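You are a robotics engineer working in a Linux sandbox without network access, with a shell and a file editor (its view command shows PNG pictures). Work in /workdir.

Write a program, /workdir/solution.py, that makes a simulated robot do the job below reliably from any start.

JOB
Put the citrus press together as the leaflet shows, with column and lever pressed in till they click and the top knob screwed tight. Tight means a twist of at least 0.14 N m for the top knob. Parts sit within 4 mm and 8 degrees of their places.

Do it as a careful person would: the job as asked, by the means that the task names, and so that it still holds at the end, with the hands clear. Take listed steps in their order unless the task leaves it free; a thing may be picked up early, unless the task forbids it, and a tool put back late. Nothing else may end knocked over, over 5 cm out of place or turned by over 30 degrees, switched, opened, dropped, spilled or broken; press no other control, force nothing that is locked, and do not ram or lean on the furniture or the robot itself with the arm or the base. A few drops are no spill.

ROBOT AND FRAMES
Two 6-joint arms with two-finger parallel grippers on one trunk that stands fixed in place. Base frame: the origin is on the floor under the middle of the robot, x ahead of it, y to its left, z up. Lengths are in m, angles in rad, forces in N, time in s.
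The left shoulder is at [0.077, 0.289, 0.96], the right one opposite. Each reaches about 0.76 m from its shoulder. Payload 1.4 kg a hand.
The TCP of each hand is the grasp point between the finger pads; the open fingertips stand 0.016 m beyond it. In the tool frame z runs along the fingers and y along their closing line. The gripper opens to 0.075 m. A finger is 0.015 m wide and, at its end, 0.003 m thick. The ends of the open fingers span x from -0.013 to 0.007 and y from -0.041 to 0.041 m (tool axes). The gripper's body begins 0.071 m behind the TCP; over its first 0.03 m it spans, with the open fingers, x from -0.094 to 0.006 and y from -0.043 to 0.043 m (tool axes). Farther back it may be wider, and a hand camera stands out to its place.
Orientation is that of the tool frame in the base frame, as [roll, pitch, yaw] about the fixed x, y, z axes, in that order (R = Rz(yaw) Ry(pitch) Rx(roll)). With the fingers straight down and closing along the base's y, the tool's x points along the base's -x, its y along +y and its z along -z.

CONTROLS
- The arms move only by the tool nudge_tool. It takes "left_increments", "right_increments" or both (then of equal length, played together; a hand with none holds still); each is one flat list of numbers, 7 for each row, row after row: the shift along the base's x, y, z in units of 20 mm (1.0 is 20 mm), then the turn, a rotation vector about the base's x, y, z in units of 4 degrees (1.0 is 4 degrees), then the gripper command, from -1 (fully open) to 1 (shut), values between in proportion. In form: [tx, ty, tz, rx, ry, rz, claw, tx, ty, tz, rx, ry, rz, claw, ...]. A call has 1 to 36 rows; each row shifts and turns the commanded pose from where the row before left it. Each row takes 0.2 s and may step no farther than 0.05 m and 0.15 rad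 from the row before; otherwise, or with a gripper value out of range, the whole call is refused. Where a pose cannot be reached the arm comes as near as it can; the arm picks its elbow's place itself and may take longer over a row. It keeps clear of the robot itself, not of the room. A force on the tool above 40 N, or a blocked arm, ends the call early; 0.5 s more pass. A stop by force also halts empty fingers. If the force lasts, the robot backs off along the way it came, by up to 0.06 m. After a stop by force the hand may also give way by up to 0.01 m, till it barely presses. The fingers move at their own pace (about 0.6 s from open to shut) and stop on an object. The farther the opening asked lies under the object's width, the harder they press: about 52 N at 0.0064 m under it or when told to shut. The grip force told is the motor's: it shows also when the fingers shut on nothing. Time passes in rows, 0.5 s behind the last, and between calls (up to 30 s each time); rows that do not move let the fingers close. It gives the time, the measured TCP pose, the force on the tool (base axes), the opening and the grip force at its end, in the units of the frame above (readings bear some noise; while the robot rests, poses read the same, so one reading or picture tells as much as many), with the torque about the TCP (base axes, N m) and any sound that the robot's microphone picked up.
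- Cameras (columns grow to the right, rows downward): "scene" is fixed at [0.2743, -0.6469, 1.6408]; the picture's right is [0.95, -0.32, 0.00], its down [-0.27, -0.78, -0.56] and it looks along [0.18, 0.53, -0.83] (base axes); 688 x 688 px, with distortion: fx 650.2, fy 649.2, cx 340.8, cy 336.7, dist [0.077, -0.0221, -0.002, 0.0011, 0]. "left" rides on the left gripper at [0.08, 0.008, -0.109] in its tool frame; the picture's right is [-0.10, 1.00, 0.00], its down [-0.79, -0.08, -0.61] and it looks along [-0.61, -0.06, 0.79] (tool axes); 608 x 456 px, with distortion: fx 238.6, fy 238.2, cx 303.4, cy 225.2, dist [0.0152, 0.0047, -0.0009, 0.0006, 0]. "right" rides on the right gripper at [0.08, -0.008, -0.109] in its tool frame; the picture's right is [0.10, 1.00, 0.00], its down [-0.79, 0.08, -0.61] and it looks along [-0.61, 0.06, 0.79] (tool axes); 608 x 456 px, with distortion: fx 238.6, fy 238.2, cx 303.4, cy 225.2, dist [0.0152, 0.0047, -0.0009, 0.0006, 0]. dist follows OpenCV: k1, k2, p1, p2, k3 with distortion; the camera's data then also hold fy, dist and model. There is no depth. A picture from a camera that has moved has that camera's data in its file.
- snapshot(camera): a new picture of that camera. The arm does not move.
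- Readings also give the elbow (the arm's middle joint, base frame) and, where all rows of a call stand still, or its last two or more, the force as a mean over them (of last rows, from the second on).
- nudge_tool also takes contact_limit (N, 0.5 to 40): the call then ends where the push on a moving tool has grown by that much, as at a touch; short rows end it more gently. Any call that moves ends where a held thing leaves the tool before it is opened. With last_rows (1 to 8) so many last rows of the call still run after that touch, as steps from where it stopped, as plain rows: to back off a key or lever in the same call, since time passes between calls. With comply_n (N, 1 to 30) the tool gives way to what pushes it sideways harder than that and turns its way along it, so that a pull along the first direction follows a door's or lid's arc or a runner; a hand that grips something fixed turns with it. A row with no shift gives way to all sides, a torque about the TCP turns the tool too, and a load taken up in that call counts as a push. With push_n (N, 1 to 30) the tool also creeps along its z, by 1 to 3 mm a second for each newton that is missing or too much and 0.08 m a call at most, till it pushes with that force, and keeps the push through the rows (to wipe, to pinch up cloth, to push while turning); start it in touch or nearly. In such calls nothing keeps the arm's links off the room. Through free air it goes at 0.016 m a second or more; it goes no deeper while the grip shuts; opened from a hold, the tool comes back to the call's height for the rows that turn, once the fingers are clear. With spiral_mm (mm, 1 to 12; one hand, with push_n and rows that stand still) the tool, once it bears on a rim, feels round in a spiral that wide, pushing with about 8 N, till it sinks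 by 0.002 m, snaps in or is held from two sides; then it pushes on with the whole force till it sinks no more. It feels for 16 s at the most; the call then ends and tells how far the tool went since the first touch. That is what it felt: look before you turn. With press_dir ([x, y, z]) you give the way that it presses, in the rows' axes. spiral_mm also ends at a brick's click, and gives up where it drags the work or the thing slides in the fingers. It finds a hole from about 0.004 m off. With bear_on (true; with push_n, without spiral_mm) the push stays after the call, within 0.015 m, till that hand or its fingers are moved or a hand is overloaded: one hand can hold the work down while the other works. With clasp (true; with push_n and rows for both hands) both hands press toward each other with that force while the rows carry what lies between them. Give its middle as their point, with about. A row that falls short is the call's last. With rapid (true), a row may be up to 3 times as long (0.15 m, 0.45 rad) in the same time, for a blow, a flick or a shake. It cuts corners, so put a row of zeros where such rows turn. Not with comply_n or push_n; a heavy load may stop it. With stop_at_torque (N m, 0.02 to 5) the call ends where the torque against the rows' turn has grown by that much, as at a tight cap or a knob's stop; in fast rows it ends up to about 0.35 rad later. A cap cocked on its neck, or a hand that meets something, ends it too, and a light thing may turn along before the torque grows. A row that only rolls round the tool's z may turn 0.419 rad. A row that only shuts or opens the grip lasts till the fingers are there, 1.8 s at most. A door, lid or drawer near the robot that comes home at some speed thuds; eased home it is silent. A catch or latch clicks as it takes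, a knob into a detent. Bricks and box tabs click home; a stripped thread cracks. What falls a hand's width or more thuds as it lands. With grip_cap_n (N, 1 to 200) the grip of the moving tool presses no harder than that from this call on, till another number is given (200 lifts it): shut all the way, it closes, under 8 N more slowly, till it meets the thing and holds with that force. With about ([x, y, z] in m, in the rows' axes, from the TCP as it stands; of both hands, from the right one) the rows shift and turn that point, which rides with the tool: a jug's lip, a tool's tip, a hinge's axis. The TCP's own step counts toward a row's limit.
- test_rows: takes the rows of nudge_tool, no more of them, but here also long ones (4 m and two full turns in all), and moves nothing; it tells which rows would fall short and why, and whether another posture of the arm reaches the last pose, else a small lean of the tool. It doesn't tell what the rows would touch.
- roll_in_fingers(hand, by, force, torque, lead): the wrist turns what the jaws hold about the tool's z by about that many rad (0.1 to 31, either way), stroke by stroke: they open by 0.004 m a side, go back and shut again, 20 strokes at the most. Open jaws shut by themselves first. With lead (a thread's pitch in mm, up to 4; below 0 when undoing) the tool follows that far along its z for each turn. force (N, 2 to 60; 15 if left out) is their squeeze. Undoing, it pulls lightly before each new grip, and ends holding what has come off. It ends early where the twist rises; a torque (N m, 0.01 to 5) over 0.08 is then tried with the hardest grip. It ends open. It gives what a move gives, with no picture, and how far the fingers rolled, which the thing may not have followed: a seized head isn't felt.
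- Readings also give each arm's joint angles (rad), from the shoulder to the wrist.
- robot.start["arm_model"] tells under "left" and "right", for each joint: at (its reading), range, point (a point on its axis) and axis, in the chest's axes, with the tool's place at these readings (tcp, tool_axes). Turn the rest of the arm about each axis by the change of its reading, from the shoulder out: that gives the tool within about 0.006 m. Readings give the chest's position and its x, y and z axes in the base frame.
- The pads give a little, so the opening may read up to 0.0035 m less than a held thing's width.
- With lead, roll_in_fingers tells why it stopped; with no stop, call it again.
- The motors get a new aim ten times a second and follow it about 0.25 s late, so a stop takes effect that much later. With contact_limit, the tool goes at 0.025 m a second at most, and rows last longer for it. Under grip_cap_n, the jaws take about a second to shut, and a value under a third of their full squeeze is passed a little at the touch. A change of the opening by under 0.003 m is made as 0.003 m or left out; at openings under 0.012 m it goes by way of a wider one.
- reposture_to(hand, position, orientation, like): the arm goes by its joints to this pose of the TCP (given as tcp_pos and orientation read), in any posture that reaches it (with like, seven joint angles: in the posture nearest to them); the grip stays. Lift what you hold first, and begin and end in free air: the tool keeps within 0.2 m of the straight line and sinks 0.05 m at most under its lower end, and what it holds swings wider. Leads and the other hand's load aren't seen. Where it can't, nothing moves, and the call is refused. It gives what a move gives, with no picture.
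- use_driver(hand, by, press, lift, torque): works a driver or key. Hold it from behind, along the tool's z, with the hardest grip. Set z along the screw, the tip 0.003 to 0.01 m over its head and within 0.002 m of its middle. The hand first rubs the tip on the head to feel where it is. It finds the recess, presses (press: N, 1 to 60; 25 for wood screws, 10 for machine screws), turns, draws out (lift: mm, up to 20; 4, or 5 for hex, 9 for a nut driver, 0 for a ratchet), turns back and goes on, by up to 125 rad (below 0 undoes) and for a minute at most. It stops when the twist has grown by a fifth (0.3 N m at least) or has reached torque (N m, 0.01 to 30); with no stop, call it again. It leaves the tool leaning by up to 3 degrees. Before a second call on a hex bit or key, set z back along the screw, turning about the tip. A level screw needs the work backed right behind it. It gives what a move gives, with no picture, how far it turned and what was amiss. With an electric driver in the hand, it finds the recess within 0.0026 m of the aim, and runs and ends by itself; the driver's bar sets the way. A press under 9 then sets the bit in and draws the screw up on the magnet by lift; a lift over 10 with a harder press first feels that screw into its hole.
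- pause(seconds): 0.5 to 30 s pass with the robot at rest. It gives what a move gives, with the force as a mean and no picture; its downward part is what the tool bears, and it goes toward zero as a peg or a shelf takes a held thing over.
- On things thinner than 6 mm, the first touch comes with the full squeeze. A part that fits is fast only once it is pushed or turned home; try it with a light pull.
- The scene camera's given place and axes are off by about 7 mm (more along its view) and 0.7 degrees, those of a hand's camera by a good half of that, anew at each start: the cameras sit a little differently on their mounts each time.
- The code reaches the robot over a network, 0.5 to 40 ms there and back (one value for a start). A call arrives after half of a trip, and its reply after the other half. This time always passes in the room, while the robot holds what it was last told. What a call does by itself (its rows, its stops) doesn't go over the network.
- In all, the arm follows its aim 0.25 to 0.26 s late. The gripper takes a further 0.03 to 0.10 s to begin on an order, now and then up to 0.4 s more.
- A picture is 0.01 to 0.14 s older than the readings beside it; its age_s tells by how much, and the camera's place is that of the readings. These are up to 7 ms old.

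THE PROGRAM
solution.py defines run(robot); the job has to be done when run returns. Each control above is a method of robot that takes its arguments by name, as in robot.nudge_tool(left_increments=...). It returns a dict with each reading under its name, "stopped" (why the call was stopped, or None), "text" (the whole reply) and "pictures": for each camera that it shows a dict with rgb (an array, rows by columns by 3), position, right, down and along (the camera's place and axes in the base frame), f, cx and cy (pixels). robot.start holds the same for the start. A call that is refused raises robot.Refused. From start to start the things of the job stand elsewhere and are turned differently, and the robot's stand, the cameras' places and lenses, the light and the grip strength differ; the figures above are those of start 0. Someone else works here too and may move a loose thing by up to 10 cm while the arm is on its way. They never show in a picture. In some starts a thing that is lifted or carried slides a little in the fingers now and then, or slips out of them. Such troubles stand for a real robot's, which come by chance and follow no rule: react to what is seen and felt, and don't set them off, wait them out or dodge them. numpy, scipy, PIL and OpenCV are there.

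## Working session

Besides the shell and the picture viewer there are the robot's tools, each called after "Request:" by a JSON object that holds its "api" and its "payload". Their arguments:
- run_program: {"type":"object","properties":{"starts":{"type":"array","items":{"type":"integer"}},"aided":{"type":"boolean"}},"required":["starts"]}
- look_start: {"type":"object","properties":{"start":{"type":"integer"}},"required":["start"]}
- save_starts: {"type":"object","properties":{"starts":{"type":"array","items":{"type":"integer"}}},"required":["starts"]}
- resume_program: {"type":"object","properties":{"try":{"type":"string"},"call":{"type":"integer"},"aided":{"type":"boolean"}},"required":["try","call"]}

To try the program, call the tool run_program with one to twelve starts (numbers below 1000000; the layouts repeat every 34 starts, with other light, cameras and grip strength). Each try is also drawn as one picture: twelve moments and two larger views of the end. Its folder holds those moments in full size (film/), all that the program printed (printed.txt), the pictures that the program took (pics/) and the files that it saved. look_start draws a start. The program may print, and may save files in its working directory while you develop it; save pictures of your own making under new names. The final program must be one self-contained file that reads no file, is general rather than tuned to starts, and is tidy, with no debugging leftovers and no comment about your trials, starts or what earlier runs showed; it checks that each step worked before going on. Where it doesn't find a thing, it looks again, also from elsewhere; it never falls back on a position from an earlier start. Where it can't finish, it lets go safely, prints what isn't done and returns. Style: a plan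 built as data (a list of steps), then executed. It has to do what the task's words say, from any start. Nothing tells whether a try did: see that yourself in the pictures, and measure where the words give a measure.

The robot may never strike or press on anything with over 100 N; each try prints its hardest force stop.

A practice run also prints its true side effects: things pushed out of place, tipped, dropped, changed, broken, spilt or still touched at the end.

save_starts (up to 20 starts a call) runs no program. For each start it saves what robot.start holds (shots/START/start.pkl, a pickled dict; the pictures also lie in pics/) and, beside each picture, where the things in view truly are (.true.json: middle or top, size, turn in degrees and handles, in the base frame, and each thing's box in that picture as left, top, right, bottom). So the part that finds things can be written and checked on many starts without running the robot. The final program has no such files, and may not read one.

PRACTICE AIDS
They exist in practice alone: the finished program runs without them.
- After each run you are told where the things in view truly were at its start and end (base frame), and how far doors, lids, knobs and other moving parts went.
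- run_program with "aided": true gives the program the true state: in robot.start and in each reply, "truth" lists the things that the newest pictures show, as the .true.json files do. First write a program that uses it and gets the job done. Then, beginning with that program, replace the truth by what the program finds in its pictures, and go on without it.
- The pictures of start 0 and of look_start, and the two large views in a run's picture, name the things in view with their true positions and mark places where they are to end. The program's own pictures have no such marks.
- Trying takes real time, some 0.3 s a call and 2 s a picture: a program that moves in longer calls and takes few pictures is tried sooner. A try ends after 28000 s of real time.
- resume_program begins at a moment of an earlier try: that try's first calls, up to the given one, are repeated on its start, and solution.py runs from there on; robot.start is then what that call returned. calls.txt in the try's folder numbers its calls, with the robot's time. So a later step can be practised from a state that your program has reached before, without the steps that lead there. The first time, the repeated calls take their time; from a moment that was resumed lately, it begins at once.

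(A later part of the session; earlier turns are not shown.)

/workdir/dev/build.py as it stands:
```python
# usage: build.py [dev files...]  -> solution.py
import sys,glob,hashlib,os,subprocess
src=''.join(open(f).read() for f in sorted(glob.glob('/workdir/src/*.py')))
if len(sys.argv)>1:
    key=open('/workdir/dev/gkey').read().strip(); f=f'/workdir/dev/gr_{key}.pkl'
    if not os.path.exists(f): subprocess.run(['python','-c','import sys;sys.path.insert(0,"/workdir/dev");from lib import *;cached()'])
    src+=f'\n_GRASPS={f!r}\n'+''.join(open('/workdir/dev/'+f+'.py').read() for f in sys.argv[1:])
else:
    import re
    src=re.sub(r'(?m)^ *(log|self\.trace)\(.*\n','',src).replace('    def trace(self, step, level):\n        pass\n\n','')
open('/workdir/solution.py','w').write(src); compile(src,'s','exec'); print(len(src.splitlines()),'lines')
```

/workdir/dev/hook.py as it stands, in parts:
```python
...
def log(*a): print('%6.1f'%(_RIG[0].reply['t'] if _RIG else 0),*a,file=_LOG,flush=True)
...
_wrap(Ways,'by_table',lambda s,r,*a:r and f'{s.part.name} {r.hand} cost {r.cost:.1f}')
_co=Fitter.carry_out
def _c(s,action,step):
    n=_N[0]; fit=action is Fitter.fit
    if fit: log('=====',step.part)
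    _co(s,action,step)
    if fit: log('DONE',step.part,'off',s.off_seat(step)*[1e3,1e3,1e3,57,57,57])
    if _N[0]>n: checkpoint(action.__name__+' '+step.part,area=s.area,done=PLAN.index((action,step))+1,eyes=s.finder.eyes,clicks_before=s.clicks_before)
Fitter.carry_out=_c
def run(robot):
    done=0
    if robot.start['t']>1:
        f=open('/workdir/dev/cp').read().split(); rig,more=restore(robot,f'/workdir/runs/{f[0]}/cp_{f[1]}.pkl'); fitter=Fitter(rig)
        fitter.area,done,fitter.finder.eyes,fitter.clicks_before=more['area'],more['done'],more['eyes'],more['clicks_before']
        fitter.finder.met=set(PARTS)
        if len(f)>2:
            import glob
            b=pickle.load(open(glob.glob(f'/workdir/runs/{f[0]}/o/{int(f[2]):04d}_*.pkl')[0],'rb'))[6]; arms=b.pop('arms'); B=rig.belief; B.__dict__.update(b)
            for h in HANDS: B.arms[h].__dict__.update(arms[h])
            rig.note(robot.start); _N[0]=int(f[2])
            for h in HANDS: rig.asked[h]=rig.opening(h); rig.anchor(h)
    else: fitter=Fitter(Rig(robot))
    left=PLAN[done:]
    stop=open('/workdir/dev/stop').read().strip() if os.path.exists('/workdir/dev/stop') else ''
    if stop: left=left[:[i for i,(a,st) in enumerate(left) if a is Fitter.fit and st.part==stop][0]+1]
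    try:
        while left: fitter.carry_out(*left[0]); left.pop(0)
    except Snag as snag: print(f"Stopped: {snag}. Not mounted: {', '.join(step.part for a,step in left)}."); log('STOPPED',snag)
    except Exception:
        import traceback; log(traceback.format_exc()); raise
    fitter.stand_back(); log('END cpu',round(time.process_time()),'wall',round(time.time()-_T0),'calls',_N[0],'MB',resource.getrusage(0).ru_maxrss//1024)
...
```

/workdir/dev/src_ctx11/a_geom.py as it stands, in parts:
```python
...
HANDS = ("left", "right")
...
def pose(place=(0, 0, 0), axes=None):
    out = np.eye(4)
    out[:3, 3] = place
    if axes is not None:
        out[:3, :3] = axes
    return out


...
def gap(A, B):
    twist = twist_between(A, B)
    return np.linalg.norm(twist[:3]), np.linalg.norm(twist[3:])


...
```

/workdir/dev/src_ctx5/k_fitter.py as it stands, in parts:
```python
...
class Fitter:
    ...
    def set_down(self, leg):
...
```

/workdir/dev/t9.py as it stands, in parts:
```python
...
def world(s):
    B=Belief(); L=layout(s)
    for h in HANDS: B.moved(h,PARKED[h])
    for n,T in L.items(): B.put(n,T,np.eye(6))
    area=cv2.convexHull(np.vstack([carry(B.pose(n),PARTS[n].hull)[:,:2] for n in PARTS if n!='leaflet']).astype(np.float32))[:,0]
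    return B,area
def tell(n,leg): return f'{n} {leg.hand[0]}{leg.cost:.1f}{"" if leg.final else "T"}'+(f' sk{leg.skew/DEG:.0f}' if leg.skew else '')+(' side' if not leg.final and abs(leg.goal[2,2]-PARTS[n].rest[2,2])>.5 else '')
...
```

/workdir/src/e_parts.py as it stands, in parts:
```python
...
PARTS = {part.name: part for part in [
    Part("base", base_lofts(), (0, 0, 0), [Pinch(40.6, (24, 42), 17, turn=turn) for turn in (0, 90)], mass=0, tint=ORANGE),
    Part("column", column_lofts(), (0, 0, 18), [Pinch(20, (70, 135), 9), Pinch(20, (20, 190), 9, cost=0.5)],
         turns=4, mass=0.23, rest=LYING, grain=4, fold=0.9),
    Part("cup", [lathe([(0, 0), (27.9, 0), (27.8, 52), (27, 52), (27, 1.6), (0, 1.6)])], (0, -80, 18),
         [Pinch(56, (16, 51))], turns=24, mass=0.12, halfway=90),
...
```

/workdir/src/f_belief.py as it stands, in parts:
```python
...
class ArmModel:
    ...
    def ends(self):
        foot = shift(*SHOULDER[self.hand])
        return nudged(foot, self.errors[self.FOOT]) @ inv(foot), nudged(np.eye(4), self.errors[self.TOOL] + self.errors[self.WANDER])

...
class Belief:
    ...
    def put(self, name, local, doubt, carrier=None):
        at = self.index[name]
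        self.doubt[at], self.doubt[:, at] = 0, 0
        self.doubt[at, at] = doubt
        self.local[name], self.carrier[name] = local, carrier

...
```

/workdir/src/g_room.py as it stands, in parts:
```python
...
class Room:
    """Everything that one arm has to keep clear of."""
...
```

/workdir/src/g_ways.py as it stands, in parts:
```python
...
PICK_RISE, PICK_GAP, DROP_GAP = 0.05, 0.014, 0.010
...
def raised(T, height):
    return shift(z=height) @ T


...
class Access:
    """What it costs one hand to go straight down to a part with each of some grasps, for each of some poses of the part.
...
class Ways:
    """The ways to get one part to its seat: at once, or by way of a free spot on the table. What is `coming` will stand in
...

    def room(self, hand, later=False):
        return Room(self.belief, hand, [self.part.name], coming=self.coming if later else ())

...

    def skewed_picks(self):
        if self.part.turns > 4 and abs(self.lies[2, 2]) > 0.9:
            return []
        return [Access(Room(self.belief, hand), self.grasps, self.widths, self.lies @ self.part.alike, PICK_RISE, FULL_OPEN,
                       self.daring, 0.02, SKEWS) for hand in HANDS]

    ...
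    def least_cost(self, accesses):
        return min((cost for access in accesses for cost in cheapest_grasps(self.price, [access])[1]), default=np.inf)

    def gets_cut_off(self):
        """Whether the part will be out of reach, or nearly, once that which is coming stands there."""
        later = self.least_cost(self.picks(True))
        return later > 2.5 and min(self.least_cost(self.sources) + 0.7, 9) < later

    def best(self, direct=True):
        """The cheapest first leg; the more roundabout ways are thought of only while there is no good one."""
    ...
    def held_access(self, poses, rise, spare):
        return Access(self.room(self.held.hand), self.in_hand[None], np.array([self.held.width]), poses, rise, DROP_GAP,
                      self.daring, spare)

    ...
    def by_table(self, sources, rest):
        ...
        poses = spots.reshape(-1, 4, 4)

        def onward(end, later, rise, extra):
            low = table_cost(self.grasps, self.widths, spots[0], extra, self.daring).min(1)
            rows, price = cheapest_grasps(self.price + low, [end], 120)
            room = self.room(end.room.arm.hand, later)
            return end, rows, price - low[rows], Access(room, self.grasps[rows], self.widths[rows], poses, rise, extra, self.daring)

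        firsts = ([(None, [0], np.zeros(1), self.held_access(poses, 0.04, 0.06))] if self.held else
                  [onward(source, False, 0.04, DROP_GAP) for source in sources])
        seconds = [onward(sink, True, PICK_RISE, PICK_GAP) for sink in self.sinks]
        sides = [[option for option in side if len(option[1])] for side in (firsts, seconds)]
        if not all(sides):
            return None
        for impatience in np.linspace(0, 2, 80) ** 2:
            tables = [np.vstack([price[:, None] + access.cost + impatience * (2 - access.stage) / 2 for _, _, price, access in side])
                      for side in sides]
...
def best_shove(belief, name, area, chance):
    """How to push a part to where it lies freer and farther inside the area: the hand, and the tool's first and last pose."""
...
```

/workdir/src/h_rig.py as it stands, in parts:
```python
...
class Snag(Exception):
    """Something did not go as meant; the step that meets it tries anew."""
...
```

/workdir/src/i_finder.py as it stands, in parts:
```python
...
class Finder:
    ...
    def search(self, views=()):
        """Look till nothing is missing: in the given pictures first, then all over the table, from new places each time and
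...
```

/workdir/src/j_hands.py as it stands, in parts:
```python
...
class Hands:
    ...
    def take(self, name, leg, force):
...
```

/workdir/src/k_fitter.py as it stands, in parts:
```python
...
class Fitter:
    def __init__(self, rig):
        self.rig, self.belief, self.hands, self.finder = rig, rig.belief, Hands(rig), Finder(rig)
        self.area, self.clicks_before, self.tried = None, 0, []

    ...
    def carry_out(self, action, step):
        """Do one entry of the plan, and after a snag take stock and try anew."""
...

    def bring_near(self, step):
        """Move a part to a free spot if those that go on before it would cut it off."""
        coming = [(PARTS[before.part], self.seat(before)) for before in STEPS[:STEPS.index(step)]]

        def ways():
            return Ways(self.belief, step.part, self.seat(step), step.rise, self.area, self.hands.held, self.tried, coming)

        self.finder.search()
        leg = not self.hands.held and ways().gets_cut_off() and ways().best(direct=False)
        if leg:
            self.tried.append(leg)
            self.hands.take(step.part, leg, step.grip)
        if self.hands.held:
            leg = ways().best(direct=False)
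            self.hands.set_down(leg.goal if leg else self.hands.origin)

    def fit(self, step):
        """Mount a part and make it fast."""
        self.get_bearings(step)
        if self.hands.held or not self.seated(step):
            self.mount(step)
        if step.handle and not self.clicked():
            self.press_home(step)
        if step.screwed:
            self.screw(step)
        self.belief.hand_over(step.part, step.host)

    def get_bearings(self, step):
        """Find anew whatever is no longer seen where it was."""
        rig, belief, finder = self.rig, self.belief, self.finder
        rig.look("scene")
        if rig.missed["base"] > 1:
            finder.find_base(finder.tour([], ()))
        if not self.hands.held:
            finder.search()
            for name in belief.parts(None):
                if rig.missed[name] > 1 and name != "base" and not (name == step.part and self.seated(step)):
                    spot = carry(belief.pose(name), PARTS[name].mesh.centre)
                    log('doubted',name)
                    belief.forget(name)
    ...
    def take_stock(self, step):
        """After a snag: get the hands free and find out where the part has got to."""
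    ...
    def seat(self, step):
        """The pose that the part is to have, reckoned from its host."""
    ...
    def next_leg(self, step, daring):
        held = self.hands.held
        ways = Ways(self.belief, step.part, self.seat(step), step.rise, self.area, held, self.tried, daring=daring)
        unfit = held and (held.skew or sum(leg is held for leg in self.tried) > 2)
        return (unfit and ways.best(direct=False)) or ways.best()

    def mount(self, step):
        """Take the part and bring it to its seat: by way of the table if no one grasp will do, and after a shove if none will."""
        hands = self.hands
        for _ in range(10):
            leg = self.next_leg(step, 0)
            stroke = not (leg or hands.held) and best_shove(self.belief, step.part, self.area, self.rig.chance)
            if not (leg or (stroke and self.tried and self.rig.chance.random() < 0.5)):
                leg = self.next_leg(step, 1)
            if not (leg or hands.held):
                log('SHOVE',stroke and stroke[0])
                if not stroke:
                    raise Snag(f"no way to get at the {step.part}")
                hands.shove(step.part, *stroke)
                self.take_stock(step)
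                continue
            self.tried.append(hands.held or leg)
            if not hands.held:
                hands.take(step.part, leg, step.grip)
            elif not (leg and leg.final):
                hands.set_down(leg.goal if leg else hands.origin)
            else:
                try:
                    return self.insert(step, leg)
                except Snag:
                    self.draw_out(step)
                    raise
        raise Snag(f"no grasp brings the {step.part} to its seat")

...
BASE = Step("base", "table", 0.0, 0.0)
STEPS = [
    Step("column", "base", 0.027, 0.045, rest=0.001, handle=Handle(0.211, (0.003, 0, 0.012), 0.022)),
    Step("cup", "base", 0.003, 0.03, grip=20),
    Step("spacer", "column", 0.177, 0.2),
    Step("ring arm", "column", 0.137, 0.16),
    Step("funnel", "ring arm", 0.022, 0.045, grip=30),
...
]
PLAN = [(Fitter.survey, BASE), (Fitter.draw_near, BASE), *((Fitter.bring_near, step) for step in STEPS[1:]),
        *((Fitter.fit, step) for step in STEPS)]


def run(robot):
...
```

```bash
cd /workdir; W=0 dev/lg 058_start1016 "===== strainer" 60; W=0 dev/lg 058_start1014 "===== funnel" 22;  W=0 dev/lg 058_start1012 "===== knob" 42 | tail -22
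```

```text
 410.9 ===== strainer
 410.9 doubted spring
 435.5 admit spring [394.1 157.6 763.8] up [0. 0. 1.] calls 0
 435.5 search done calls 0
 435.5 best strainer right skew 0 cost 2.4 final True w 49 at [ 0. 0. 26.] pick (-14, 5) place (90, 5) [ 447.3 -175.1] calls 0
 463.2 settle True [-1. 0.5 -0.5 -0.2 0.2 0.1] bias [-0.1 -5.7 5.6 6. -3.9 -6.5] calls 0
 464.7 settle True [-1.3 0.3 -0.3 -0.2 0.2 0.2] bias [-0.1 -5.7 5.6 6. -3.9 -6.5] calls 0
 468.6 SNAG the fingers did not close on the strainer
 492.7 admit strainer [ 311.6 -294.4 761. ] up [0. 0. 1.] calls 0
 492.7 search done calls 0
 492.7 best strainer left skew 0 cost 2.3 final True w 49 at [ 0. -6. 24.] pick (-58, 50) place (-75, 50) [ 447.3 -174.9] calls 0
 516.3 settle True [-0.5 1. 0.9 -0. -0.2 0.1] bias [0. 0. 0. 0. 0. 0.] calls 0
 517.9 settle True [-1.3 0.3 0.9 0.2 -0.1 0. ] bias [0. 0. 0. 0. 0. 0.] calls 0
 521.2 take strainer opening 45.6 inhand [-0.1 2.1 1.7 -0.1 -0. 0.1] F [ 0. -0.5 -1.3] dz 13.0 calls 10
 521.2 best strainer left skew 0 cost 0.8 final True w 49 at [-0.1 -3.9 25.7] pick (-58, 50) place (-60, 50) [ 447.4 -174.9] calls 0
 530.8 watch True [-229.3 -142.6 75.8] calls 1
 532.8 settle True [ 0.8 0.4 -0. -0.1 -0. -0.1] bias [ 0.6 1.8 -0.5 -3.6 -0.3 0.2] calls 2
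 534.0 z 11 off [ 1. -1.1 13.5 -0.3 -0.3 -0. ] F [-0.4 0.3 0. ] push 0
 534.9 z 6 off [ 1.9 -2.7 13.3 -0.9 -0.5 0.2] F [ 0.8 -1.4 1.3] push 2
 535.8 z 6 off [ 2.6 -2.2 13.6 -1. -0.6 0.2] F [ 0.6 -1.4 2.8] push 3
 537.6 z 6 off [ 0.6 -1.2 13.5 -1.1 -0.8 0.1] F [ 0.8 -1.7 0.9] push 3
 539.7 z 6 off [-1.5 4.1 4.2 0.1 0. 0.1] F [-5.7 4.9 -1.7] push 3
 540.4 z 0 off [-2.2 1.3 1.7 -0.4 -0.5 0.1] F [ 4.7 -5.6 0.3] push 0
 541.4 z 0 off [-1.3 2.2 1.1 -0.4 -0.4 0. ] F [-0.5 0.4 2.9] push 4
 544.4 z 0 off [-0.8 3.4 -0. -1.8 -0.6 0.4] F 
 544.4 SNAG the strainer is not on its seat
 572.2 among strainer 0.817808455695857
 572.2 find_among strainer True calls 0
 572.2 best strainer left skew 0 cost 3.3 final True w 49 at [-0. 8. 24.] pick (-75, 53) place (-60, 50) [ 447.2 -174.9] calls 0
 590.3 settle True [ 0.3 0. 0.9 -0.1 -0.1 -0.1] bias [0. 0. 0. 0. 0. 0.] calls 0
 593.2 settle True [-0.6 -0.9 -0.2 -0.1 -0.1 -0. ] bias [-1.5 0.5 4.4 -3.9 1.9 0.6] calls 2
 596.2 take strainer opening 47.3 inhand [-0. 0. -1.2 -0.4 -0. -0. ] F [ 1.8 -1.8 -1.3] dz 12.8 calls 12
 596.2 best strainer left skew 0 cost 0.9 final True w 49 at [-0. 8. 22.8] pick (-76, 52) place (-60, 50) [ 447. -174.8] calls 0
 604.0 watch True [-228.7 -142.5 74.4] calls 1
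 605.3 settle True [-0.1 0.5 -1.6 0.1 -0. 0.1] bias [-1. 1.1 6.1 -5.1 3.9 2. ] calls 1
 606.2 z 11 off [ 1.1 -0.8 12.9 -0.3 -0.4 0. ] F [ 0.5 -0.4 -0.1] push 0
 607.1 z 6 off [ 1.1 -1. 13.2 -0.5 -0.4 0.1] F [ 1.2 -0.7 3.4] push 2
 608.1 z 6 off [ 1.1 -1.2 13.7 -0.8 -0.6 -0. ] F [ 3.1 -3.3 3.1] push 3
 609.8 z 6 off [-0.8 -1.6 14.2 -0.7 -0.4 0. ] F [ 3.8 -4.4 2.3] push 3
 612.0 z 6 off [ 0.2 0.3 13.6 -0.6 -0.4 0. ] F [-0.1 0. 1.9] push 3
 614.5 z 6 off [-1.1 -0.5 13.2 -0.9 -0.4 0.1] F [-1.8 2.6 2.9] push 4
 618.2 z 6 off [-1. 0.2 12.7 -0.7 -0.1 -0.1] F [-0.8 2.4 3. ] push 4
 620.8 z 6 off [-0.2 2. 2.5 0. -0.3 -0.1] F [ 0. -1.2 3.8] push 6
 621.7 z 0 off [ 0.7 2.5 -0. -0.3 -0.2 0. ] F [-3.6 5.3 -0.6] push 0
 622.6 z 0 off [ 0.1 1.1 1.3 -0.4 -0.4 -0.1] F [0. 0.4 3.7] push 4
 625.8 z 0 off [-0. 1.7 -0. -1.9 -0.7 -0.3] F 
 625.8 DONE strainer off [-0. 1.7 -0. -1.9 -0.7 -0.3]
 627.8 CHECKPOINT fit strainer 335
 627.8 ===== spring
 627.8 doubted spring
 655.5 admit spring [395.4 162.1 763.8] up [0. 0. 1.] calls 0
 655.5 search done calls 0
 655.5 best spring right skew 0 cost 0.3 final True w 36 at [ 0. -8. 33.8] pick (57, 50) place (14, 50) [ 466.1 -251.6] calls 0
 688.7 settle True [-0.5 -0.3 -0.4 -0.1 0.2 -0.1] bias [0. 0. 0. 0. 0. 0.] calls 0
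 690.0 settle True [ 0.1 0.1 1.4 0.1 -0.1 -0.4] bias [0. 0. 0. 0. 0. 0.] calls 0
 693.4 take spring opening 35.1 inhand [-0. 0.1 -0.5 1.3 0.1 -0.3] F [ 2.3 3.7 -2.5] dz 8.6 calls 10
 693.4 best spring right skew 0 cost 0.0 final True w 36 at [-0. -7.9 33.3] pick (59, 50) place (14, 51) [ 466.1 -251.6] calls 0
 706.2 watch True [-48.8 268.6 70.8] calls 1
 707.2 settle True [ 0.5 -0.2 0.7 -0. -0. 0.1] bias [-0.1 -1.3 0.3 1.3 0.6 0.1] calls 1
 708.4 z 109 off [ 1.1 -0.1 111. -0. -0.3 0. ] F [ 0.4 -0.1 1.4] push 0
 447.2 ===== funnel
 447.2 best funnel left skew 0 cost 1.5 final True w 2 at [38.9 6. 50. ] pick (-62, 45) place (-44, 47) [ 508.5 -169.5] calls 0
 458.5 settle True [-0.6 -1.8 1.5 -0.5 0. 0. ] bias [ 0.6 3. -1.9 -1.6 -3.7 -1.8] calls 0
 461.0 settle True [-0.9 -0.6 -0.3 -0.1 0.1 -0. ] bias [ 0.9 2.3 -1. -0.5 -1.5 0.1] calls 1
 462.5 REPLY 270 {'stopped': 'stopped in row 5 (left hand): the held thing left the tool; the commanded pose is now the measured one'}
 465.2 SNAG the funnel slipped out of the fingers
 493.5 admit funnel [ 359.1 -230.1 761. ] up [0. 0. 1.] calls 0
 493.5 search done calls 0
 493.5 best funnel left skew 0 cost 1.5 final True w 2 at [38.9 -6. 50. ] pick (-59, 45) place (-44, 46) [ 508.3 -169.5] calls 0
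 514.7 settle True [-0.1 -0.9 1.4 -0.1 -0. 0. ] bias [0. 0. 0. 0. 0. 0.] calls 0
 516.2 settle True [ 0.4 -0.6 0.8 -0.2 -0. -0.1] bias [0. 0. 0. 0. 0. 0.] calls 0
 519.9 take funnel opening 2.9 inhand [-0.8 1.1 -0.1 0.2 -2.5 4. ] F [-3.6 7.1 -1.2] dz 13.6 calls 10
 519.9 best funnel left skew 0 cost 0.5 final True w 2 at [38.1 -4.9 49.9] pick (-60, 44) place (-41, 47) [ 509.9 -169.4] calls 0
 530.9 watch True [ -99.9 -249. 77.1] calls 1
 533.6 settle True [-0.2 -0.7 -0.3 0. 0.2 0. ] bias [ 0.2 4.7 -11.8 5.8 2.8 0.4] calls 3
 534.6 z 21 off [ 3.1 1.1 23.1 -0.1 -0.2 0.1] F [ 7.2 -10.2 0.9] push 0
 535.7 z 16 off [-3.9 3.4 14. 1. 0.6 -0.1] F [ 7.7 -10. 1.3] push 2
 536.9 z 0 off [-0.2 -2.3 4.8 -0.5 0. 0. ] F [-1.2 1.2 -0.3] push 0
 537.8 z 0 off [-0.5 -1.6 0.2 -0.2 -0.1 -0.1] F [ 0.8 -1.3 4.6] push 4
 541.1 z 0 off [ 0.5 0. -0.1 0.4 -0.2 -0.8] F 
 541.1 DONE funnel off [ 0.5 0. -0.1 0.4 -0.2 -0.8]
 543.2 CHECKPOINT fit funnel 313
 631.0 z 10 off [ 1.2 0.4 12.1 0.3 -0.3 0.1] F [1.5 1. 4. ] push 3
 633.2 z 10 off [ 0.2 1.9 12.3 0.5 -0.5 0.3] F [ 0.4 -0.6 -1. ] push 3
 635.9 z 10 off [-0.4 -0.1 7.7 0.3 0. 0.5] F [-1.8 0. -0.7] push 3
 636.8 z 0 off [-0.3 0. 7.6 0.4 -0.3 0.4] F [0.9 0.8 4.2] push 4
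 639.7 z 0 off [-0.3 0.3 7.5 0.1 0.9 0.6] F 
 639.7 sweep ('right', (-90, 5), array([ 0., 0., 23.]), 225, 7) cpu 2.3
 656.2 settle False [-2. -0.8 -0.6 -0.1 0.2 -0.1] bias [-2.9 -0.4 -7.7 8.2 0.2 -2.7] calls 2
 656.2 to go 37.021815437502994
 728.2 settle True [ 0.3 -0.1 0.2 -0. 0.5 -0.1] bias [-1.8 -5.7 4.3 3.5 -0.1 -2.3] calls 1
 728.2 to go 33.4096367286894
 800.0 settle True [ 0.1 -1. 1.3 -0.1 0.3 -0.1] bias [ 0.9 -11.9 16.1 -3.9 -1.9 -0.7] calls 1
 800.0 to go 16.403284374177833
 870.8 settle True [ 0.9 -1. 1.6 -0.1 0.4 -0. ] bias [ 0.9 -11.9 16.1 -3.9 -1.9 -0.7] calls 0
 870.8 to go 5.7697189865073515
 901.0 REPLY 472 {'stopped': 'stopped in row 32 (right hand): the held thing left the tool; the commanded pose is now the measured one'}
 913.0 settle True [ 0.9 1. 0.1 0.1 -0.1 0.2] bias [0. 0. 0. 0. 0. 0.] calls 0
 913.0 to go -0.2255498822755667
 919.5 tight True 0.06 0.42 6.400000000000009
 922.7 DONE knob off [-0.2 0.3 -0. 0. 1.1 0.4]
 923.7 CHECKPOINT fit knob 488
 923.7 ===== lever
 923.7 best lever right skew 0 cost 1.5 final True w 22 at [ 0. -12. 114.5] pick (-75, 0) place (45, 90) [ 430.9 -189.7] calls 0
```

```bash
cd /workdir; cp -r src dev/src_ctx12; python - <<'E'
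p='src/g_ways.py'; s=open(p).read()
old=s[s.index("    def room(self, hand, later=False):"):s.index("    def skewed_picks")]
new='''    def room(self, hand, later=False, gone=()):
        return Room(self.belief, hand, [self.part.name, *gone], coming=self.coming if later else ())

    def picks(self, later=False):
        gone = [part.name for part, _ in self.coming if later]
        return [Access(self.room(hand, later, gone), self.grasps, self.widths, self.lies @ self.part.alike, PICK_RISE, PICK_GAP,
                       self.daring - later) for hand in HANDS]

'''
s=s.replace(old,new)
s=s.replace("self.held_access(poses, 0.04, 0.06))] if self.held else","self.held_access(raised(poses, 0.003), 0.04, 0.06))] if self.held else")
open(p,'w').write(s)
p='src/k_fitter.py'; s=open(p).read()
old=s[s.index("    def bring_near(self, step):"):s.index("    def fit(self, step):")]
new='''    def bring_near(self, step):
        """Move a part to a free spot if those that go on before it would cut it off."""
        hands, name = self.hands, step.part
        coming = [(PARTS[before.part], self.seat(before)) for before in STEPS[:STEPS.index(step)]]

        def way_to_spot():
            return self.ways(step, 0, coming).best(direct=False) or self.ways(step, 1, coming).best(direct=False)

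        self.finder.search()
        if name in self.left_at and not hands.held and gap(self.left_at[name], self.belief.pose(name))[0] < 0.015:
            return
        for _ in range(4):
            if not (hands.held or self.ways(step, 0, coming).gets_cut_off()):
                break
            leg = way_to_spot()
            if leg and not hands.held:
                self.tried.append(leg)
                hands.take(name, leg, step.grip)
                leg = way_to_spot()
            if hands.held:
                hands.set_down(leg.goal if leg else hands.origin)
                if leg:
                    break
            elif not self.shove(step, best_shove(self.belief, name, self.area, self.rig.chance)):
                break
        self.left_at[name] = self.belief.pose(name)

    def ways(self, step, daring, coming=()):
        return Ways(self.belief, step.part, self.seat(step), step.rise, self.area, self.hands.held, self.tried, coming, daring)

    def shove(self, step, stroke):
        """Give the part a push, if there is a way to, and see where it ends."""
        log('SHOVE',stroke and stroke[0])
        if stroke:
            self.hands.shove(step.part, *stroke)
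            self.take_stock(step)
        return bool(stroke)

'''
s=s.replace(old,new)
s=s.replace('''        held = self.hands.held
        ways = Ways(self.belief, step.part, self.seat(step), step.rise, self.area, held, self.tried, daring=daring)
''','''        held, ways = self.hands.held, self.ways(step, daring)
''')
s=s.replace('''                log('SHOVE',stroke and stroke[0])
                if not stroke:
                    raise Snag(f"no way to get at the {step.part}")
                hands.shove(step.part, *stroke)
                self.take_stock(step)
                continue
''','''                if not self.shove(step, stroke):
                    raise Snag(f"no way to get at the {step.part}")
                continue
''')
s=s.replace("self.area, self.clicks_before, self.tried = None, 0, []","self.area, self.clicks_before, self.tried, self.left_at = None, 0, [], {}")
s=s.replace('''PLAN = [(Fitter.survey, BASE), (Fitter.draw_near, BASE), *((Fitter.bring_near, step) for step in STEPS[1:]),
        *((Fitter.fit, step) for step in STEPS)]
''','''PLAN = [(Fitter.survey, BASE), (Fitter.draw_near, BASE),
        *(entry for k, step in enumerate(STEPS, 1)
          for entry in [*((Fitter.bring_near, later) for later in STEPS[k:]), (Fitter.fit, step)])]
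''')
open(p,'w').write(s)
p='dev/hook.py'; s=open(p).read()
s=s.replace("done=PLAN.index((action,step))+1,","done=len(PLAN)-len(_LEFT)+1,left_at=s.left_at,")
s=s.replace("    left=PLAN[done:]\n","    left=_LEFT; left[:]=PLAN[done:]\n")
s=s.replace("_co=Fitter.carry_out\n","_co=Fitter.carry_out; _LEFT=[]\n")
s=s.replace("    if stop: left=left[:[i for i,(a,st) in enumerate(left) if a is Fitter.fit and st.part==stop][0]+1]\n","")
s=s.replace("        while left: fitter.carry_out(*left[0]); left.pop(0)\n","""        while left:
            fitter.carry_out(*left[0]); a,st=left.pop(0)
            if a is Fitter.fit and st.part==stop: break
""")
s=s.replace("for a,step in left)}","for a,step in left if a is Fitter.fit)}")
s=s.replace("        fitter.finder.met=set(PARTS)\n","        fitter.finder.met=set(PARTS); fitter.left_at=more.get('left_at',{})\n")
open(p,'w').write(s)
E
grep -n "def gap" -A4 src/a_geom.py; cat dev/t45.py | head -30; grep -l gets_cut_off dev/*.py
```

```text
71:def gap(A, B):
72-    twist = twist_between(A, B)
73-    return np.linalg.norm(twist[:3]), np.linalg.norm(twist[3:])
74-
75-
from lib import *
import re
cached()
for n,p in PARTS.items():
    if p.turns>4: print(n,[round(np.arccos(np.clip(T[2,2],-1,1))/DEG) for T in p.falls])
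def parts(hand,q,op):
    tool=forward(hand,q); links,sizes=link_balls(hand,q); rough,slack=gripper_balls(round(op,3),False); P=placed(tool,rough)
    d=box_distance(SLAB,P); dl=box_distance(SLAB,links)-sizes; dm=box_distance(MAST,links)-sizes
    return np.array([d[:-23].min(),(d-slack)[-23:].min(),dl[3:14].min(),dl[14:18].min(),dl[18:].min(),dm.min()])*1e3, rough[d[:-23].argmin()]*1e3
ok=[]
for f in sorted(glob.glob('/workdir/runs/0[45]*/moves.txt')):
    for l in open(f):
        try: q=np.array(l.split('[')[1].split(']')[0].split(),float); op=float(l.split(' op ')[1].split()[0])/1e3
        except Exception: continue
        h='left' if l.split()[2]=='l' else 'right'
        if forward(h,q)[0,3]>0.33 and 'meet' not in l: continue
        d,w=parts(h,q,op)
        if 'meet' in l: print(f[14:26],h[0],'op %.0f'%(op*1e3),d,w)
        else: ok.append(d)
ok=np.array(ok); print(len(ok)); print(np.sort(ok,0)[[0,2,5,10,20,40,80]])
dev/good_040.py
dev/t9.py
```

```bash
cd /workdir; cat dev/t9.py; cat dev/t9b.txt | cut -c1-200 | head -40
```

```text
from lib import *
import resource
cached()
def world(s):
    B=Belief(); L=layout(s)
    for h in HANDS: B.moved(h,PARKED[h])
    for n,T in L.items(): B.put(n,T,np.eye(6))
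    area=cv2.convexHull(np.vstack([carry(B.pose(n),PARTS[n].hull)[:,:2] for n in PARTS if n!='leaflet']).astype(np.float32))[:,0]
    return B,area
def tell(n,leg): return f'{n} {leg.hand[0]}{leg.cost:.1f}{"" if leg.final else "T"}'+(f' sk{leg.skew/DEG:.0f}' if leg.skew else '')+(' side' if not leg.final and abs(leg.goal[2,2]-PARTS[n].rest[2,2])>.5 else '')
if __name__=='__main__':
  for s in map(int,sys.argv[1:]):
    B,area=world(s); out=[]; t=time.time(); seat=lambda n:B.pose('base')@PARTS[n].seat
    for k,st in enumerate(STEPS[1:],1):
        n=st.part; W=Ways(B,n,seat(n),st.rise,area,coming=[(PARTS[x.part],seat(x.part)) for x in STEPS[:k]])
        if W.gets_cut_off():
            leg=W.best(False); out.append('STAGE '+(tell(n,leg) if leg else n+' none'))
            if leg: B.put(n,leg.goal,np.eye(6))
    for st in STEPS:
        n=st.part; W=Ways(B,n,seat(n),st.rise,area); leg=W.best()
        if leg is None:
            out.append(n+' NONE:'+' '.join(h[0]+('p' if len(cheapest_grasps(W.price,[W.sources[i]])[0]) else '-')+('g' if len(cheapest_grasps(W.price,[W.sinks[i]])[0]) else '-') for i,h in enumerate(HANDS)))
        elif leg.cost>3.5 or not leg.final: out.append(tell(n,leg))
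        B.put(n,seat(n),np.eye(6))
    print(s,' | '.join(out),'(%ds %dMB)'%(time.time()-t,resource.getrusage(0).ru_maxrss//1024),flush=True)
14 ring arm l3.2T | head r1.9T | lever r5.5T sk12 (23s 230MB)
15 STAGE lever none | head r1.9T | buffer l3.8T | lever NONE:l-g r-g (27s 230MB)
21 STAGE spacer r2.4T | head r2.0T | buffer l5.1T sk12 | lever r5.8T sk12 (16s 230MB)
28 STAGE buffer r5.7T | ring arm l2.9T | head r2.0T | lever r5.5T (20s 230MB)
29 STAGE lever r8.0T sk-36 | spacer l2.9T side | head r4.1T | buffer l3.8T side | knob NONE:l-g rpg (25s 230MB)
```

```bash
cd /workdir/dev; cat > t46.py <<'E'
from t9 import *
for s in map(int,sys.argv[1:]):
    B,area=world(s); out=[]; t=time.time(); seat=lambda n:B.pose('base')@PARTS[n].seat
    for k,st in enumerate(STEPS[1:],1):
        n=st.part; mk=lambda d:Ways(B,n,seat(n),st.rise,area,coming=[(PARTS[x.part],seat(x.part)) for x in STEPS[:k]],daring=d); W=mk(0)
        later=W.least_cost(W.picks(True))
        old=W.least_cost([Access(W.room(h,True),W.grasps,W.widths,W.lies@W.part.alike,PICK_RISE,PICK_GAP,-1) for h in HANDS])
        if max(later,old)>2.5:
            now=W.least_cost(W.sources); cut=W.gets_cut_off(); txt=f'{n} now {now:.1f} old {old:.1f} later {later:.1f}'
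            if cut:
                leg=W.best(False); txt+=' STAGE '+(tell(n,leg) if leg else 'none')
                if not leg: leg=mk(1).best(False); txt+=' daring '+(tell(n,leg) if leg else 'none')
                if leg: B.put(n,leg.goal,np.eye(6))
            out.append(txt)
    print(s,' | '.join(out),'(%ds)'%(time.time()-t),flush=True)
E
(python t46.py $(seq 0 2 33) > /tmp/a.txt & python t46.py $(seq 1 2 33) > /tmp/b.txt; wait); sort -n /tmp/a.txt /tmp/b.txt
```

```text
0 knob now 2.7 old inf later inf STAGE knob r4.7T | lever now 2.6 old inf later inf STAGE lever r5.7T (16s)
1 buffer now inf old inf later inf STAGE none daring buffer r6.5T side | lever now inf old inf later inf STAGE none daring lever r6.8T (36s)
2  (3s)
3  (5s)
4  (3s)
5  (5s)
6  (3s)
7 lever now 2.6 old inf later inf STAGE lever r5.6T (13s)
8 lever now 2.5 old inf later inf STAGE lever r5.7T (14s)
9 buffer now 2.3 old inf later inf STAGE buffer l6.1T side (10s)
10 lever now 2.5 old inf later inf STAGE lever r5.6T (12s)
11  (4s)
12  (4s)
13  (5s)
14 lever now 2.3 old inf later inf STAGE lever r5.8T (16s)
15 lever now inf old inf later inf STAGE none daring lever r11.6T sk-48 (22s)
16 lever now 2.1 old inf later inf STAGE lever r4.9T (11s)
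17  (5s)
18  (4s)
19  (5s)
20  (4s)
21 spacer now 0.5 old inf later inf STAGE spacer r3.0T | buffer now 2.1 old inf later inf STAGE buffer l6.8T | lever now 2.5 old inf later inf STAGE lever r6.5T (15s)
22  (4s)
23  (4s)
24  (3s)
25  (4s)
26  (5s)
27  (3s)
28 buffer now 2.5 old inf later inf STAGE buffer r6.2T side | lever now 2.6 old inf later inf STAGE lever r6.5T (16s)
29 lever now inf old inf later inf STAGE lever r8.7T sk-36 (10s)
30  (4s)
31 lever now 2.5 old inf later inf STAGE lever r5.9T (12s)
32  (5s)
33 lever now 2.0 old inf later inf STAGE lever r4.8T (9s)
```

```bash
cd /workdir; python dev/build.py hook; echo "058_start1014 40" > dev/cp; echo column > dev/stop
```

```text
2841 lines
```

Request:
{"api": "resume_program", "payload": {"try": "058_start1014", "call": 40}}

```text
start 1014: the program ran to its end; ended at 279 s after 94 calls; force stops 0; side effects: none; picture: runs/059_start1014/film.png
truly, at the start (base frame, m): press base middle [0.53, -0.17, 0.762], turned -90.0 degrees; juice cup middle [0.54, -0.291, 0.766], turned 157.0 degrees; square spacer middle [0.44, 0.004, 0.76], turned 29.0 degrees; ring arm middle [0.454, 0.12, 0.753], turned 128.0 degrees; juice funnel middle [0.344, -0.239, 0.761], turned -107.0 degrees; strainer cone middle [0.324, -0.406, 0.76], turned 31.0 degrees; return spring middle [0.671, 0.067, 0.764], turned 76.0 degrees; press head middle [0.471, -0.431, 0.762], turned 36.0 degrees; rubber buffer middle [0.708, -0.149, 0.748], turned -9.0 degrees; square column middle [0.337, 0.065, 0.75], turned 86.0 degrees; top knob middle [0.62, -0.066, 0.752], turned -68.0 degrees; press lever middle [0.654, -0.402, 0.751], turned -177.0 degrees
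truly, at the end (base frame, m): press base middle [0.53, -0.17, 0.762], turned -90.0 degrees; juice cup middle [0.54, -0.291, 0.766], turned 157.0 degrees; square spacer middle [0.44, 0.004, 0.76], turned 29.0 degrees; ring arm middle [0.454, 0.12, 0.753], turned 128.0 degrees; juice funnel middle [0.344, -0.239, 0.761], turned -107.0 degrees; strainer cone middle [0.324, -0.406, 0.76], turned 31.0 degrees; return spring middle [0.671, 0.067, 0.764], turned 76.0 degrees; press head middle [0.471, -0.431, 0.762], turned 36.0 degrees; rubber buffer middle [0.347, -0.115, 0.748], turned 36.0 degrees; square column middle [0.585, -0.17, 0.866], turned 0.0 degrees; top knob middle [0.62, -0.066, 0.752], turned -68.0 degrees; press lever middle [0.419, -0.311, 0.751], turned 88.0 degrees
```

```bash
cd /workdir; rm -f dev/stop
```

```text
(no output)
```

Request:
{"api": "run_program", "payload": {"starts": [1017,1018,1019,1020,1021,1022,1023,1024]}}

```text
start 1017: the program ran to its end; ended at 1112 s after 576 calls; force stops 0; side effects: none; picture: runs/060_start1017/film.png
truly, at the start (base frame, m): press base middle [0.529, -0.163, 0.762], turned -99.0 degrees; juice cup middle [0.319, -0.448, 0.766], turned -78.0 degrees; square spacer middle [0.402, 0.154, 0.76], turned 135.0 degrees; ring arm middle [0.559, 0.131, 0.753], turned 86.0 degrees; juice funnel middle [0.322, -0.333, 0.761], turned 88.0 degrees; strainer cone middle [0.333, -0.168, 0.76], turned 141.0 degrees; return spring middle [0.465, -0.004, 0.764], turned -112.0 degrees; press head middle [0.452, -0.371, 0.762], turned -178.0 degrees; rubber buffer middle [0.352, -0.075, 0.748], turned 98.0 degrees; square column middle [0.331, 0.089, 0.75], turned 88.0 degrees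; top knob middle [0.528, -0.486, 0.752], turned 77.0 degrees; press lever middle [0.621, -0.449, 0.751], turned 162.0 degrees
truly, at the end (base frame, m): press base middle [0.529, -0.163, 0.762], turned -99.0 degrees; juice cup middle [0.503, -0.159, 0.784], turned -7.0 degrees; square spacer middle [0.584, -0.172, 0.805], turned 81.0 degrees; ring arm middle [0.533, -0.164, 0.838], turned -99.0 degrees; juice funnel middle [0.503, -0.159, 0.837], turned 148.0 degrees; strainer cone middle [0.503, -0.159, 0.866], turned 99.0 degrees; return spring middle [0.584, -0.172, 0.876], turned -163.0 degrees; press head middle [0.536, -0.172, 0.922], turned -99.0 degrees; rubber buffer middle [0.584, -0.171, 0.953], turned 81.0 degrees; square column middle [0.583, -0.172, 0.866], turned 81.0 degrees; top knob middle [0.583, -0.172, 0.974], turned 99.0 degrees; press lever middle [0.576, -0.209, 0.983], turned -31.0 degrees
column: the column is not where it was

start 1018: the program ran to its end; ended at 990 s after 563 calls; force stops 0; side effects: none; picture: runs/060_start1018/film.png
truly, at the start (base frame, m): press base middle [0.36, -0.184, 0.762], turned -79.0 degrees; juice cup middle [0.485, -0.012, 0.766], turned 10.0 degrees; square spacer middle [0.218, -0.093, 0.76], turned 42.0 degrees; ring arm middle [0.464, 0.311, 0.753], turned 140.0 degrees; juice funnel middle [0.357, 0.095, 0.761], turned 12.0 degrees; strainer cone middle [0.258, -0.365, 0.76], turned 161.0 degrees; return spring middle [0.555, 0.181, 0.764], turned -14.0 degrees; press head middle [0.399, -0.364, 0.762], turned 120.0 degrees; rubber buffer middle [0.561, 0.042, 0.748], turned -135.0 degrees; square column middle [0.268, 0.115, 0.75], turned 87.0 degrees; top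 knob middle [0.369, -0.05, 0.752], turned -100.0 degrees; press lever middle [0.554, -0.329, 0.751], turned -160.0 degrees; press leaflet middle [0.735, -0.111, 0.873], turned -87.0 degrees
truly, at the end (base frame, m): press base middle [0.36, -0.184, 0.762], turned -78.0 degrees; juice cup middle [0.337, -0.19, 0.784], turned 3.0 degrees; square spacer middle [0.414, -0.173, 0.805], turned 102.0 degrees; ring arm middle [0.364, -0.183, 0.837], turned -78.0 degrees; juice funnel middle [0.335, -0.188, 0.837], turned -19.0 degrees; strainer cone middle [0.335, -0.188, 0.866], turned -111.0 degrees; return spring middle [0.414, -0.173, 0.876], turned -88.0 degrees; press head middle [0.37, -0.189, 0.922], turned -78.0 degrees; rubber buffer middle [0.414, -0.172, 0.953], turned -169.0 degrees; square column middle [0.414, -0.173, 0.866], turned -78.0 degrees; top knob middle [0.414, -0.173, 0.974], turned -119.0 degrees; press lever middle [0.42, -0.211, 0.983], turned 22.0 degrees

start 1019: the program ran to its end; ended at 1074 s after 584 calls; force stops 0; side effects: none; picture: runs/060_start1019/film.png
truly, at the start (base frame, m): press base middle [0.527, -0.156, 0.762], turned 159.0 degrees; juice cup middle [0.376, -0.121, 0.766], turned -25.0 degrees; square spacer middle [0.353, -0.045, 0.76], turned -176.0 degrees; ring arm middle [0.473, 0.139, 0.753], turned 112.0 degrees; juice funnel middle [0.341, -0.239, 0.761], turned -15.0 degrees; strainer cone middle [0.267, -0.406, 0.76], turned 13.0 degrees; return spring middle [0.643, 0.268, 0.764], turned -177.0 degrees; press head middle [0.428, -0.401, 0.762], turned -8.0 degrees; rubber buffer middle [0.393, 0.268, 0.748], turned 126.0 degrees; square column middle [0.274, 0.19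, 0.75], turned 83.0 degrees; top knob middle [0.284, -0.068, 0.752], turned 31.0 degrees; press lever middle [0.601, -0.376, 0.751], turned 170.0 degrees
truly, at the end (base frame, m): press base middle [0.527, -0.156, 0.762], turned 159.0 degrees; juice cup middle [0.535, -0.133, 0.784], turned -17.0 degrees; square spacer middle [0.508, -0.208, 0.805], turned 159.0 degrees; ring arm middle [0.526, -0.16, 0.837], turned 160.0 degrees; juice funnel middle [0.536, -0.133, 0.837], turned -154.0 degrees; strainer cone middle [0.537, -0.133, 0.866], turned 118.0 degrees; return spring middle [0.508, -0.207, 0.876], turned 115.0 degrees; press head middle [0.517, -0.161, 0.922], turned 160.0 degrees; rubber buffer middle [0.508, -0.207, 0.954], turned 160.0 degrees; square column middle [0.508, -0.207, 0.866], turned -20.0 degrees; top knob middle [0.508, -0.207, 0.974], turned -32.0 degrees; press lever middle [0.472, -0.192, 0.983], turned -49.0 degrees
funnel: stopped in row 7 (left hand): the held thing left the tool; the commanded pose is now the measured one

start 1020: the program ran to its end; ended at 1086 s after 596 calls; force stops 0; side effects: none; picture: runs/060_start1020/film.png
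truly, at the start (base frame, m): press base middle [0.563, -0.081, 0.762], turned 101.0 degrees; juice cup middle [0.573, -0.224, 0.766], turned 5.0 degrees; square spacer middle [0.714, 0.016, 0.76], turned -6.0 degrees; ring arm middle [0.558, 0.237, 0.753], turned 124.0 degrees; juice funnel middle [0.434, -0.238, 0.761], turned -49.0 degrees; strainer cone middle [0.32, -0.44, 0.76], turned -45.0 degrees; return spring middle [0.326, -0.031, 0.764], turned -121.0 degrees; press head middle [0.506, -0.416, 0.762], turned 20.0 degrees; rubber buffer middle [0.481, 0.04, 0.748], turned 88.0 degrees; square column middle [0.392, 0.081, 0.75], turned 96.0 degrees; top knob middle [0.714, -0.085, 0.752], turned 171.0 degrees; press lever middle [0.648, -0.372, 0.751], turned -144.0 degrees
truly, at the end (base frame, m): press base middle [0.563, -0.081, 0.762], turned 101.0 degrees; juice cup middle [0.586, -0.075, 0.784], turned 117.0 degrees; square spacer middle [0.508, -0.091, 0.805], turned -79.0 degrees; ring arm middle [0.559, -0.082, 0.838], turned 101.0 degrees; juice funnel middle [0.588, -0.075, 0.837], turned -1.0 degrees; strainer cone middle [0.589, -0.074, 0.866], turned 27.0 degrees; return spring middle [0.509, -0.092, 0.876], turned -155.0 degrees; press head middle [0.553, -0.075, 0.922], turned 100.0 degrees; rubber buffer middle [0.509, -0.091, 0.953], turned 100.0 degrees; square column middle [0.509, -0.091, 0.866], turned -79.0 degrees; top knob middle [0.509, -0.091, 0.974], turned 149.0 degrees; press lever middle [0.503, -0.053, 0.983], turned 3.0 degrees

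start 1021: the program ran to its end; ended at 1051 s after 578 calls; force stops 0; side effects: none; picture: runs/060_start1021/film.png
truly, at the start (base frame, m): press base middle [0.412, -0.069, 0.762], turned 2.0 degrees; juice cup middle [0.652, -0.002, 0.766], turned 102.0 degrees; square spacer middle [0.361, 0.208, 0.76], turned 15.0 degrees; ring arm middle [0.561, 0.137, 0.753], turned 171.0 degrees; juice funnel middle [0.567, -0.133, 0.761], turned -9.0 degrees; strainer cone middle [0.453, -0.304, 0.76], turned -3.0 degrees; return spring middle [0.568, -0.22, 0.764], turned -113.0 degrees; press head middle [0.52, -0.45, 0.762], turned -82.0 degrees; rubber buffer middle [0.677, -0.074, 0.748], turned -27.0 degrees; square column middle [0.426, 0.162, 0.75], turned 92.0 degrees; top knob middle [0.518, 0.013, 0.752], turned -178.0 degrees; press lever middle [0.687, -0.344, 0.751], turned 168.0 degrees
truly, at the end (base frame, m): press base middle [0.411, -0.069, 0.762], turned 2.0 degrees; juice cup middle [0.41, -0.094, 0.784], turned 106.0 degrees; square spacer middle [0.409, -0.014, 0.805], turned 2.0 degrees; ring arm middle [0.411, -0.065, 0.838], turned 2.0 degrees; juice funnel middle [0.411, -0.095, 0.837], turned 29.0 degrees; strainer cone middle [0.412, -0.095, 0.866], turned 71.0 degrees; return spring middle [0.41, -0.014, 0.876], turned -114.0 degrees; press head middle [0.418, -0.061, 0.922], turned 2.0 degrees; rubber buffer middle [0.409, -0.014, 0.953], turned 2.0 degrees; square column middle [0.409, -0.014, 0.866], turned 2.0 degrees; top knob middle [0.409, -0.014, 0.974], turned -163.0 degrees; press lever middle [0.447, -0.015, 0.983], turned 0.0 degrees

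start 1022: the program ran to its end; ended at 1261 s after 643 calls; force stops 0; side effects: none; picture: runs/060_start1022/film.png
truly, at the start (base frame, m): press base middle [0.505, -0.116, 0.762], turned -87.0 degrees; juice cup middle [0.307, -0.147, 0.766], turned 140.0 degrees; square spacer middle [0.438, 0.102, 0.76], turned 88.0 degrees; ring arm middle [0.481, 0.191, 0.753], turned -103.0 degrees; juice funnel middle [0.545, -0.262, 0.761], turned 118.0 degrees; strainer cone middle [0.379, -0.256, 0.76], turned -50.0 degrees; return spring middle [0.632, 0.026, 0.764], turned -124.0 degrees; press head middle [0.444, -0.448, 0.762], turned 154.0 degrees; rubber buffer middle [0.405, 0.009, 0.748], turned -28.0 degrees; square column middle [0.314, 0.033, 0.75], turned 99.0 degrees; top knob middle [0.66, -0.213, 0.752], turned -11.0 degrees; press lever middle [0.6, -0.46, 0.751], turned -173.0 degrees
truly, at the end (base frame, m): press base middle [0.505, -0.116, 0.762], turned -87.0 degrees; juice cup middle [0.479, -0.117, 0.784], turned -137.0 degrees; square spacer middle [0.56, -0.113, 0.805], turned 93.0 degrees; ring arm middle [0.509, -0.116, 0.837], turned -87.0 degrees; juice funnel middle [0.479, -0.117, 0.837], turned 104.0 degrees; strainer cone middle [0.479, -0.118, 0.866], turned 11.0 degrees; return spring middle [0.56, -0.113, 0.876], turned -133.0 degrees; press head middle [0.514, -0.123, 0.922], turned -87.0 degrees; rubber buffer middle [0.56, -0.114, 0.954], turned -87.0 degrees; square column middle [0.56, -0.113, 0.866], turned 3.0 degrees; top knob middle [0.56, -0.113, 0.974], turned -8.0 degrees; press lever middle [0.561, -0.153, 0.983], turned 30.0 degrees
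cup: the cup slipped out of the fingers
cup: the cup is not where it was
strainer: stopped in row 5 (right hand): the held thing left the tool; the commanded pose is now the measured one
strainer: the strainer slipped out of the fingers

start 1023: the program ran to its end; ended at 1018 s after 589 calls; force stops 0; side effects: none; picture: runs/060_start1023/film.png
truly, at the start (base frame, m): press base middle [0.432, -0.039, 0.762], turned -79.0 degrees; juice cup middle [0.432, -0.217, 0.766], turned 128.0 degrees; square spacer middle [0.46, 0.1, 0.76], turned -71.0 degrees; ring arm middle [0.384, 0.249, 0.753], turned 176.0 degrees; juice funnel middle [0.257, -0.044, 0.761], turned 10.0 degrees; strainer cone middle [0.542, -0.185, 0.76], turned 159.0 degrees; return spring middle [0.619, 0.085, 0.764], turned 47.0 degrees; press head middle [0.413, -0.349, 0.762], turned 12.0 degrees; rubber buffer middle [0.537, 0.166, 0.748], turned -112.0 degrees; square column middle [0.272, 0.222, 0.75], turned 104.0 degrees; top knob middle [0.249, -0.24, 0.752], turned 52.0 degrees; press lever middle [0.539, -0.325, 0.751], turned -166.0 degrees
truly, at the end (base frame, m): press base middle [0.432, -0.039, 0.762], turned -78.0 degrees; juice cup middle [0.406, -0.045, 0.784], turned 153.0 degrees; square spacer middle [0.486, -0.028, 0.805], turned -78.0 degrees; ring arm middle [0.436, -0.037, 0.837], turned -80.0 degrees; juice funnel middle [0.406, -0.043, 0.837], turned 38.0 degrees; strainer cone middle [0.407, -0.043, 0.866], turned 157.0 degrees; return spring middle [0.486, -0.029, 0.876], turned -6.0 degrees; press head middle [0.441, -0.044, 0.922], turned -80.0 degrees; rubber buffer middle [0.486, -0.028, 0.953], turned -170.0 degrees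; square column middle [0.486, -0.028, 0.866], turned -80.0 degrees; top knob middle [0.486, -0.028, 0.974], turned 73.0 degrees; press lever middle [0.491, -0.067, 0.983], turned 8.0 degrees

start 1024: the program ran to its end; ended at 1103 s after 590 calls; force stops 0; side effects: none; picture: runs/060_start1024/film.png
truly, at the start (base frame, m): press base middle [0.486, -0.198, 0.762], turned 88.0 degrees; juice cup middle [0.724, -0.53, 0.766], turned 153.0 degrees; square spacer middle [0.38, 0.022, 0.76], turned -98.0 degrees; ring arm middle [0.452, 0.174, 0.753], turned -85.0 degrees; juice funnel middle [0.319, -0.264, 0.761], turned 75.0 degrees; strainer cone middle [0.344, -0.607, 0.76], turned 92.0 degrees; return spring middle [0.549, 0.035, 0.764], turned 82.0 degrees; press head middle [0.411, -0.423, 0.762], turned 1.0 degrees; rubber buffer middle [0.508, -0.064, 0.748], turned -21.0 degrees; square column middle [0.33, 0.072, 0.75], turned 90.0 degrees; top knob middle [0.61, -0.389, 0.752], turned -49.0 degrees; press lever middle [0.515, -0.509, 0.751], turned 153.0 degrees
truly, at the end (base frame, m): press base middle [0.486, -0.198, 0.762], turned 88.0 degrees; juice cup middle [0.509, -0.199, 0.784], turned -93.0 degrees; square spacer middle [0.43, -0.196, 0.805], turned 178.0 degrees; ring arm middle [0.482, -0.199, 0.837], turned 87.0 degrees; juice funnel middle [0.51, -0.2, 0.837], turned 50.0 degrees; strainer cone middle [0.51, -0.199, 0.866], turned 146.0 degrees; return spring middle [0.431, -0.196, 0.876], turned 43.0 degrees; press head middle [0.478, -0.191, 0.922], turned 87.0 degrees; rubber buffer middle [0.431, -0.196, 0.953], turned -3.0 degrees; square column middle [0.431, -0.196, 0.866], turned -93.0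 degrees; top knob middle [0.431, -0.196, 0.974], turned -33.0 degrees; press lever middle [0.434, -0.157, 0.983], turned 11.0 degrees
ring arm: stopped in row 6 (right hand): the held thing left the tool; the commanded pose is now the measured one
head: stopped in row 10 (right hand): the held thing left the tool; the commanded pose is now the measured one
knob: the knob is not where it was
```

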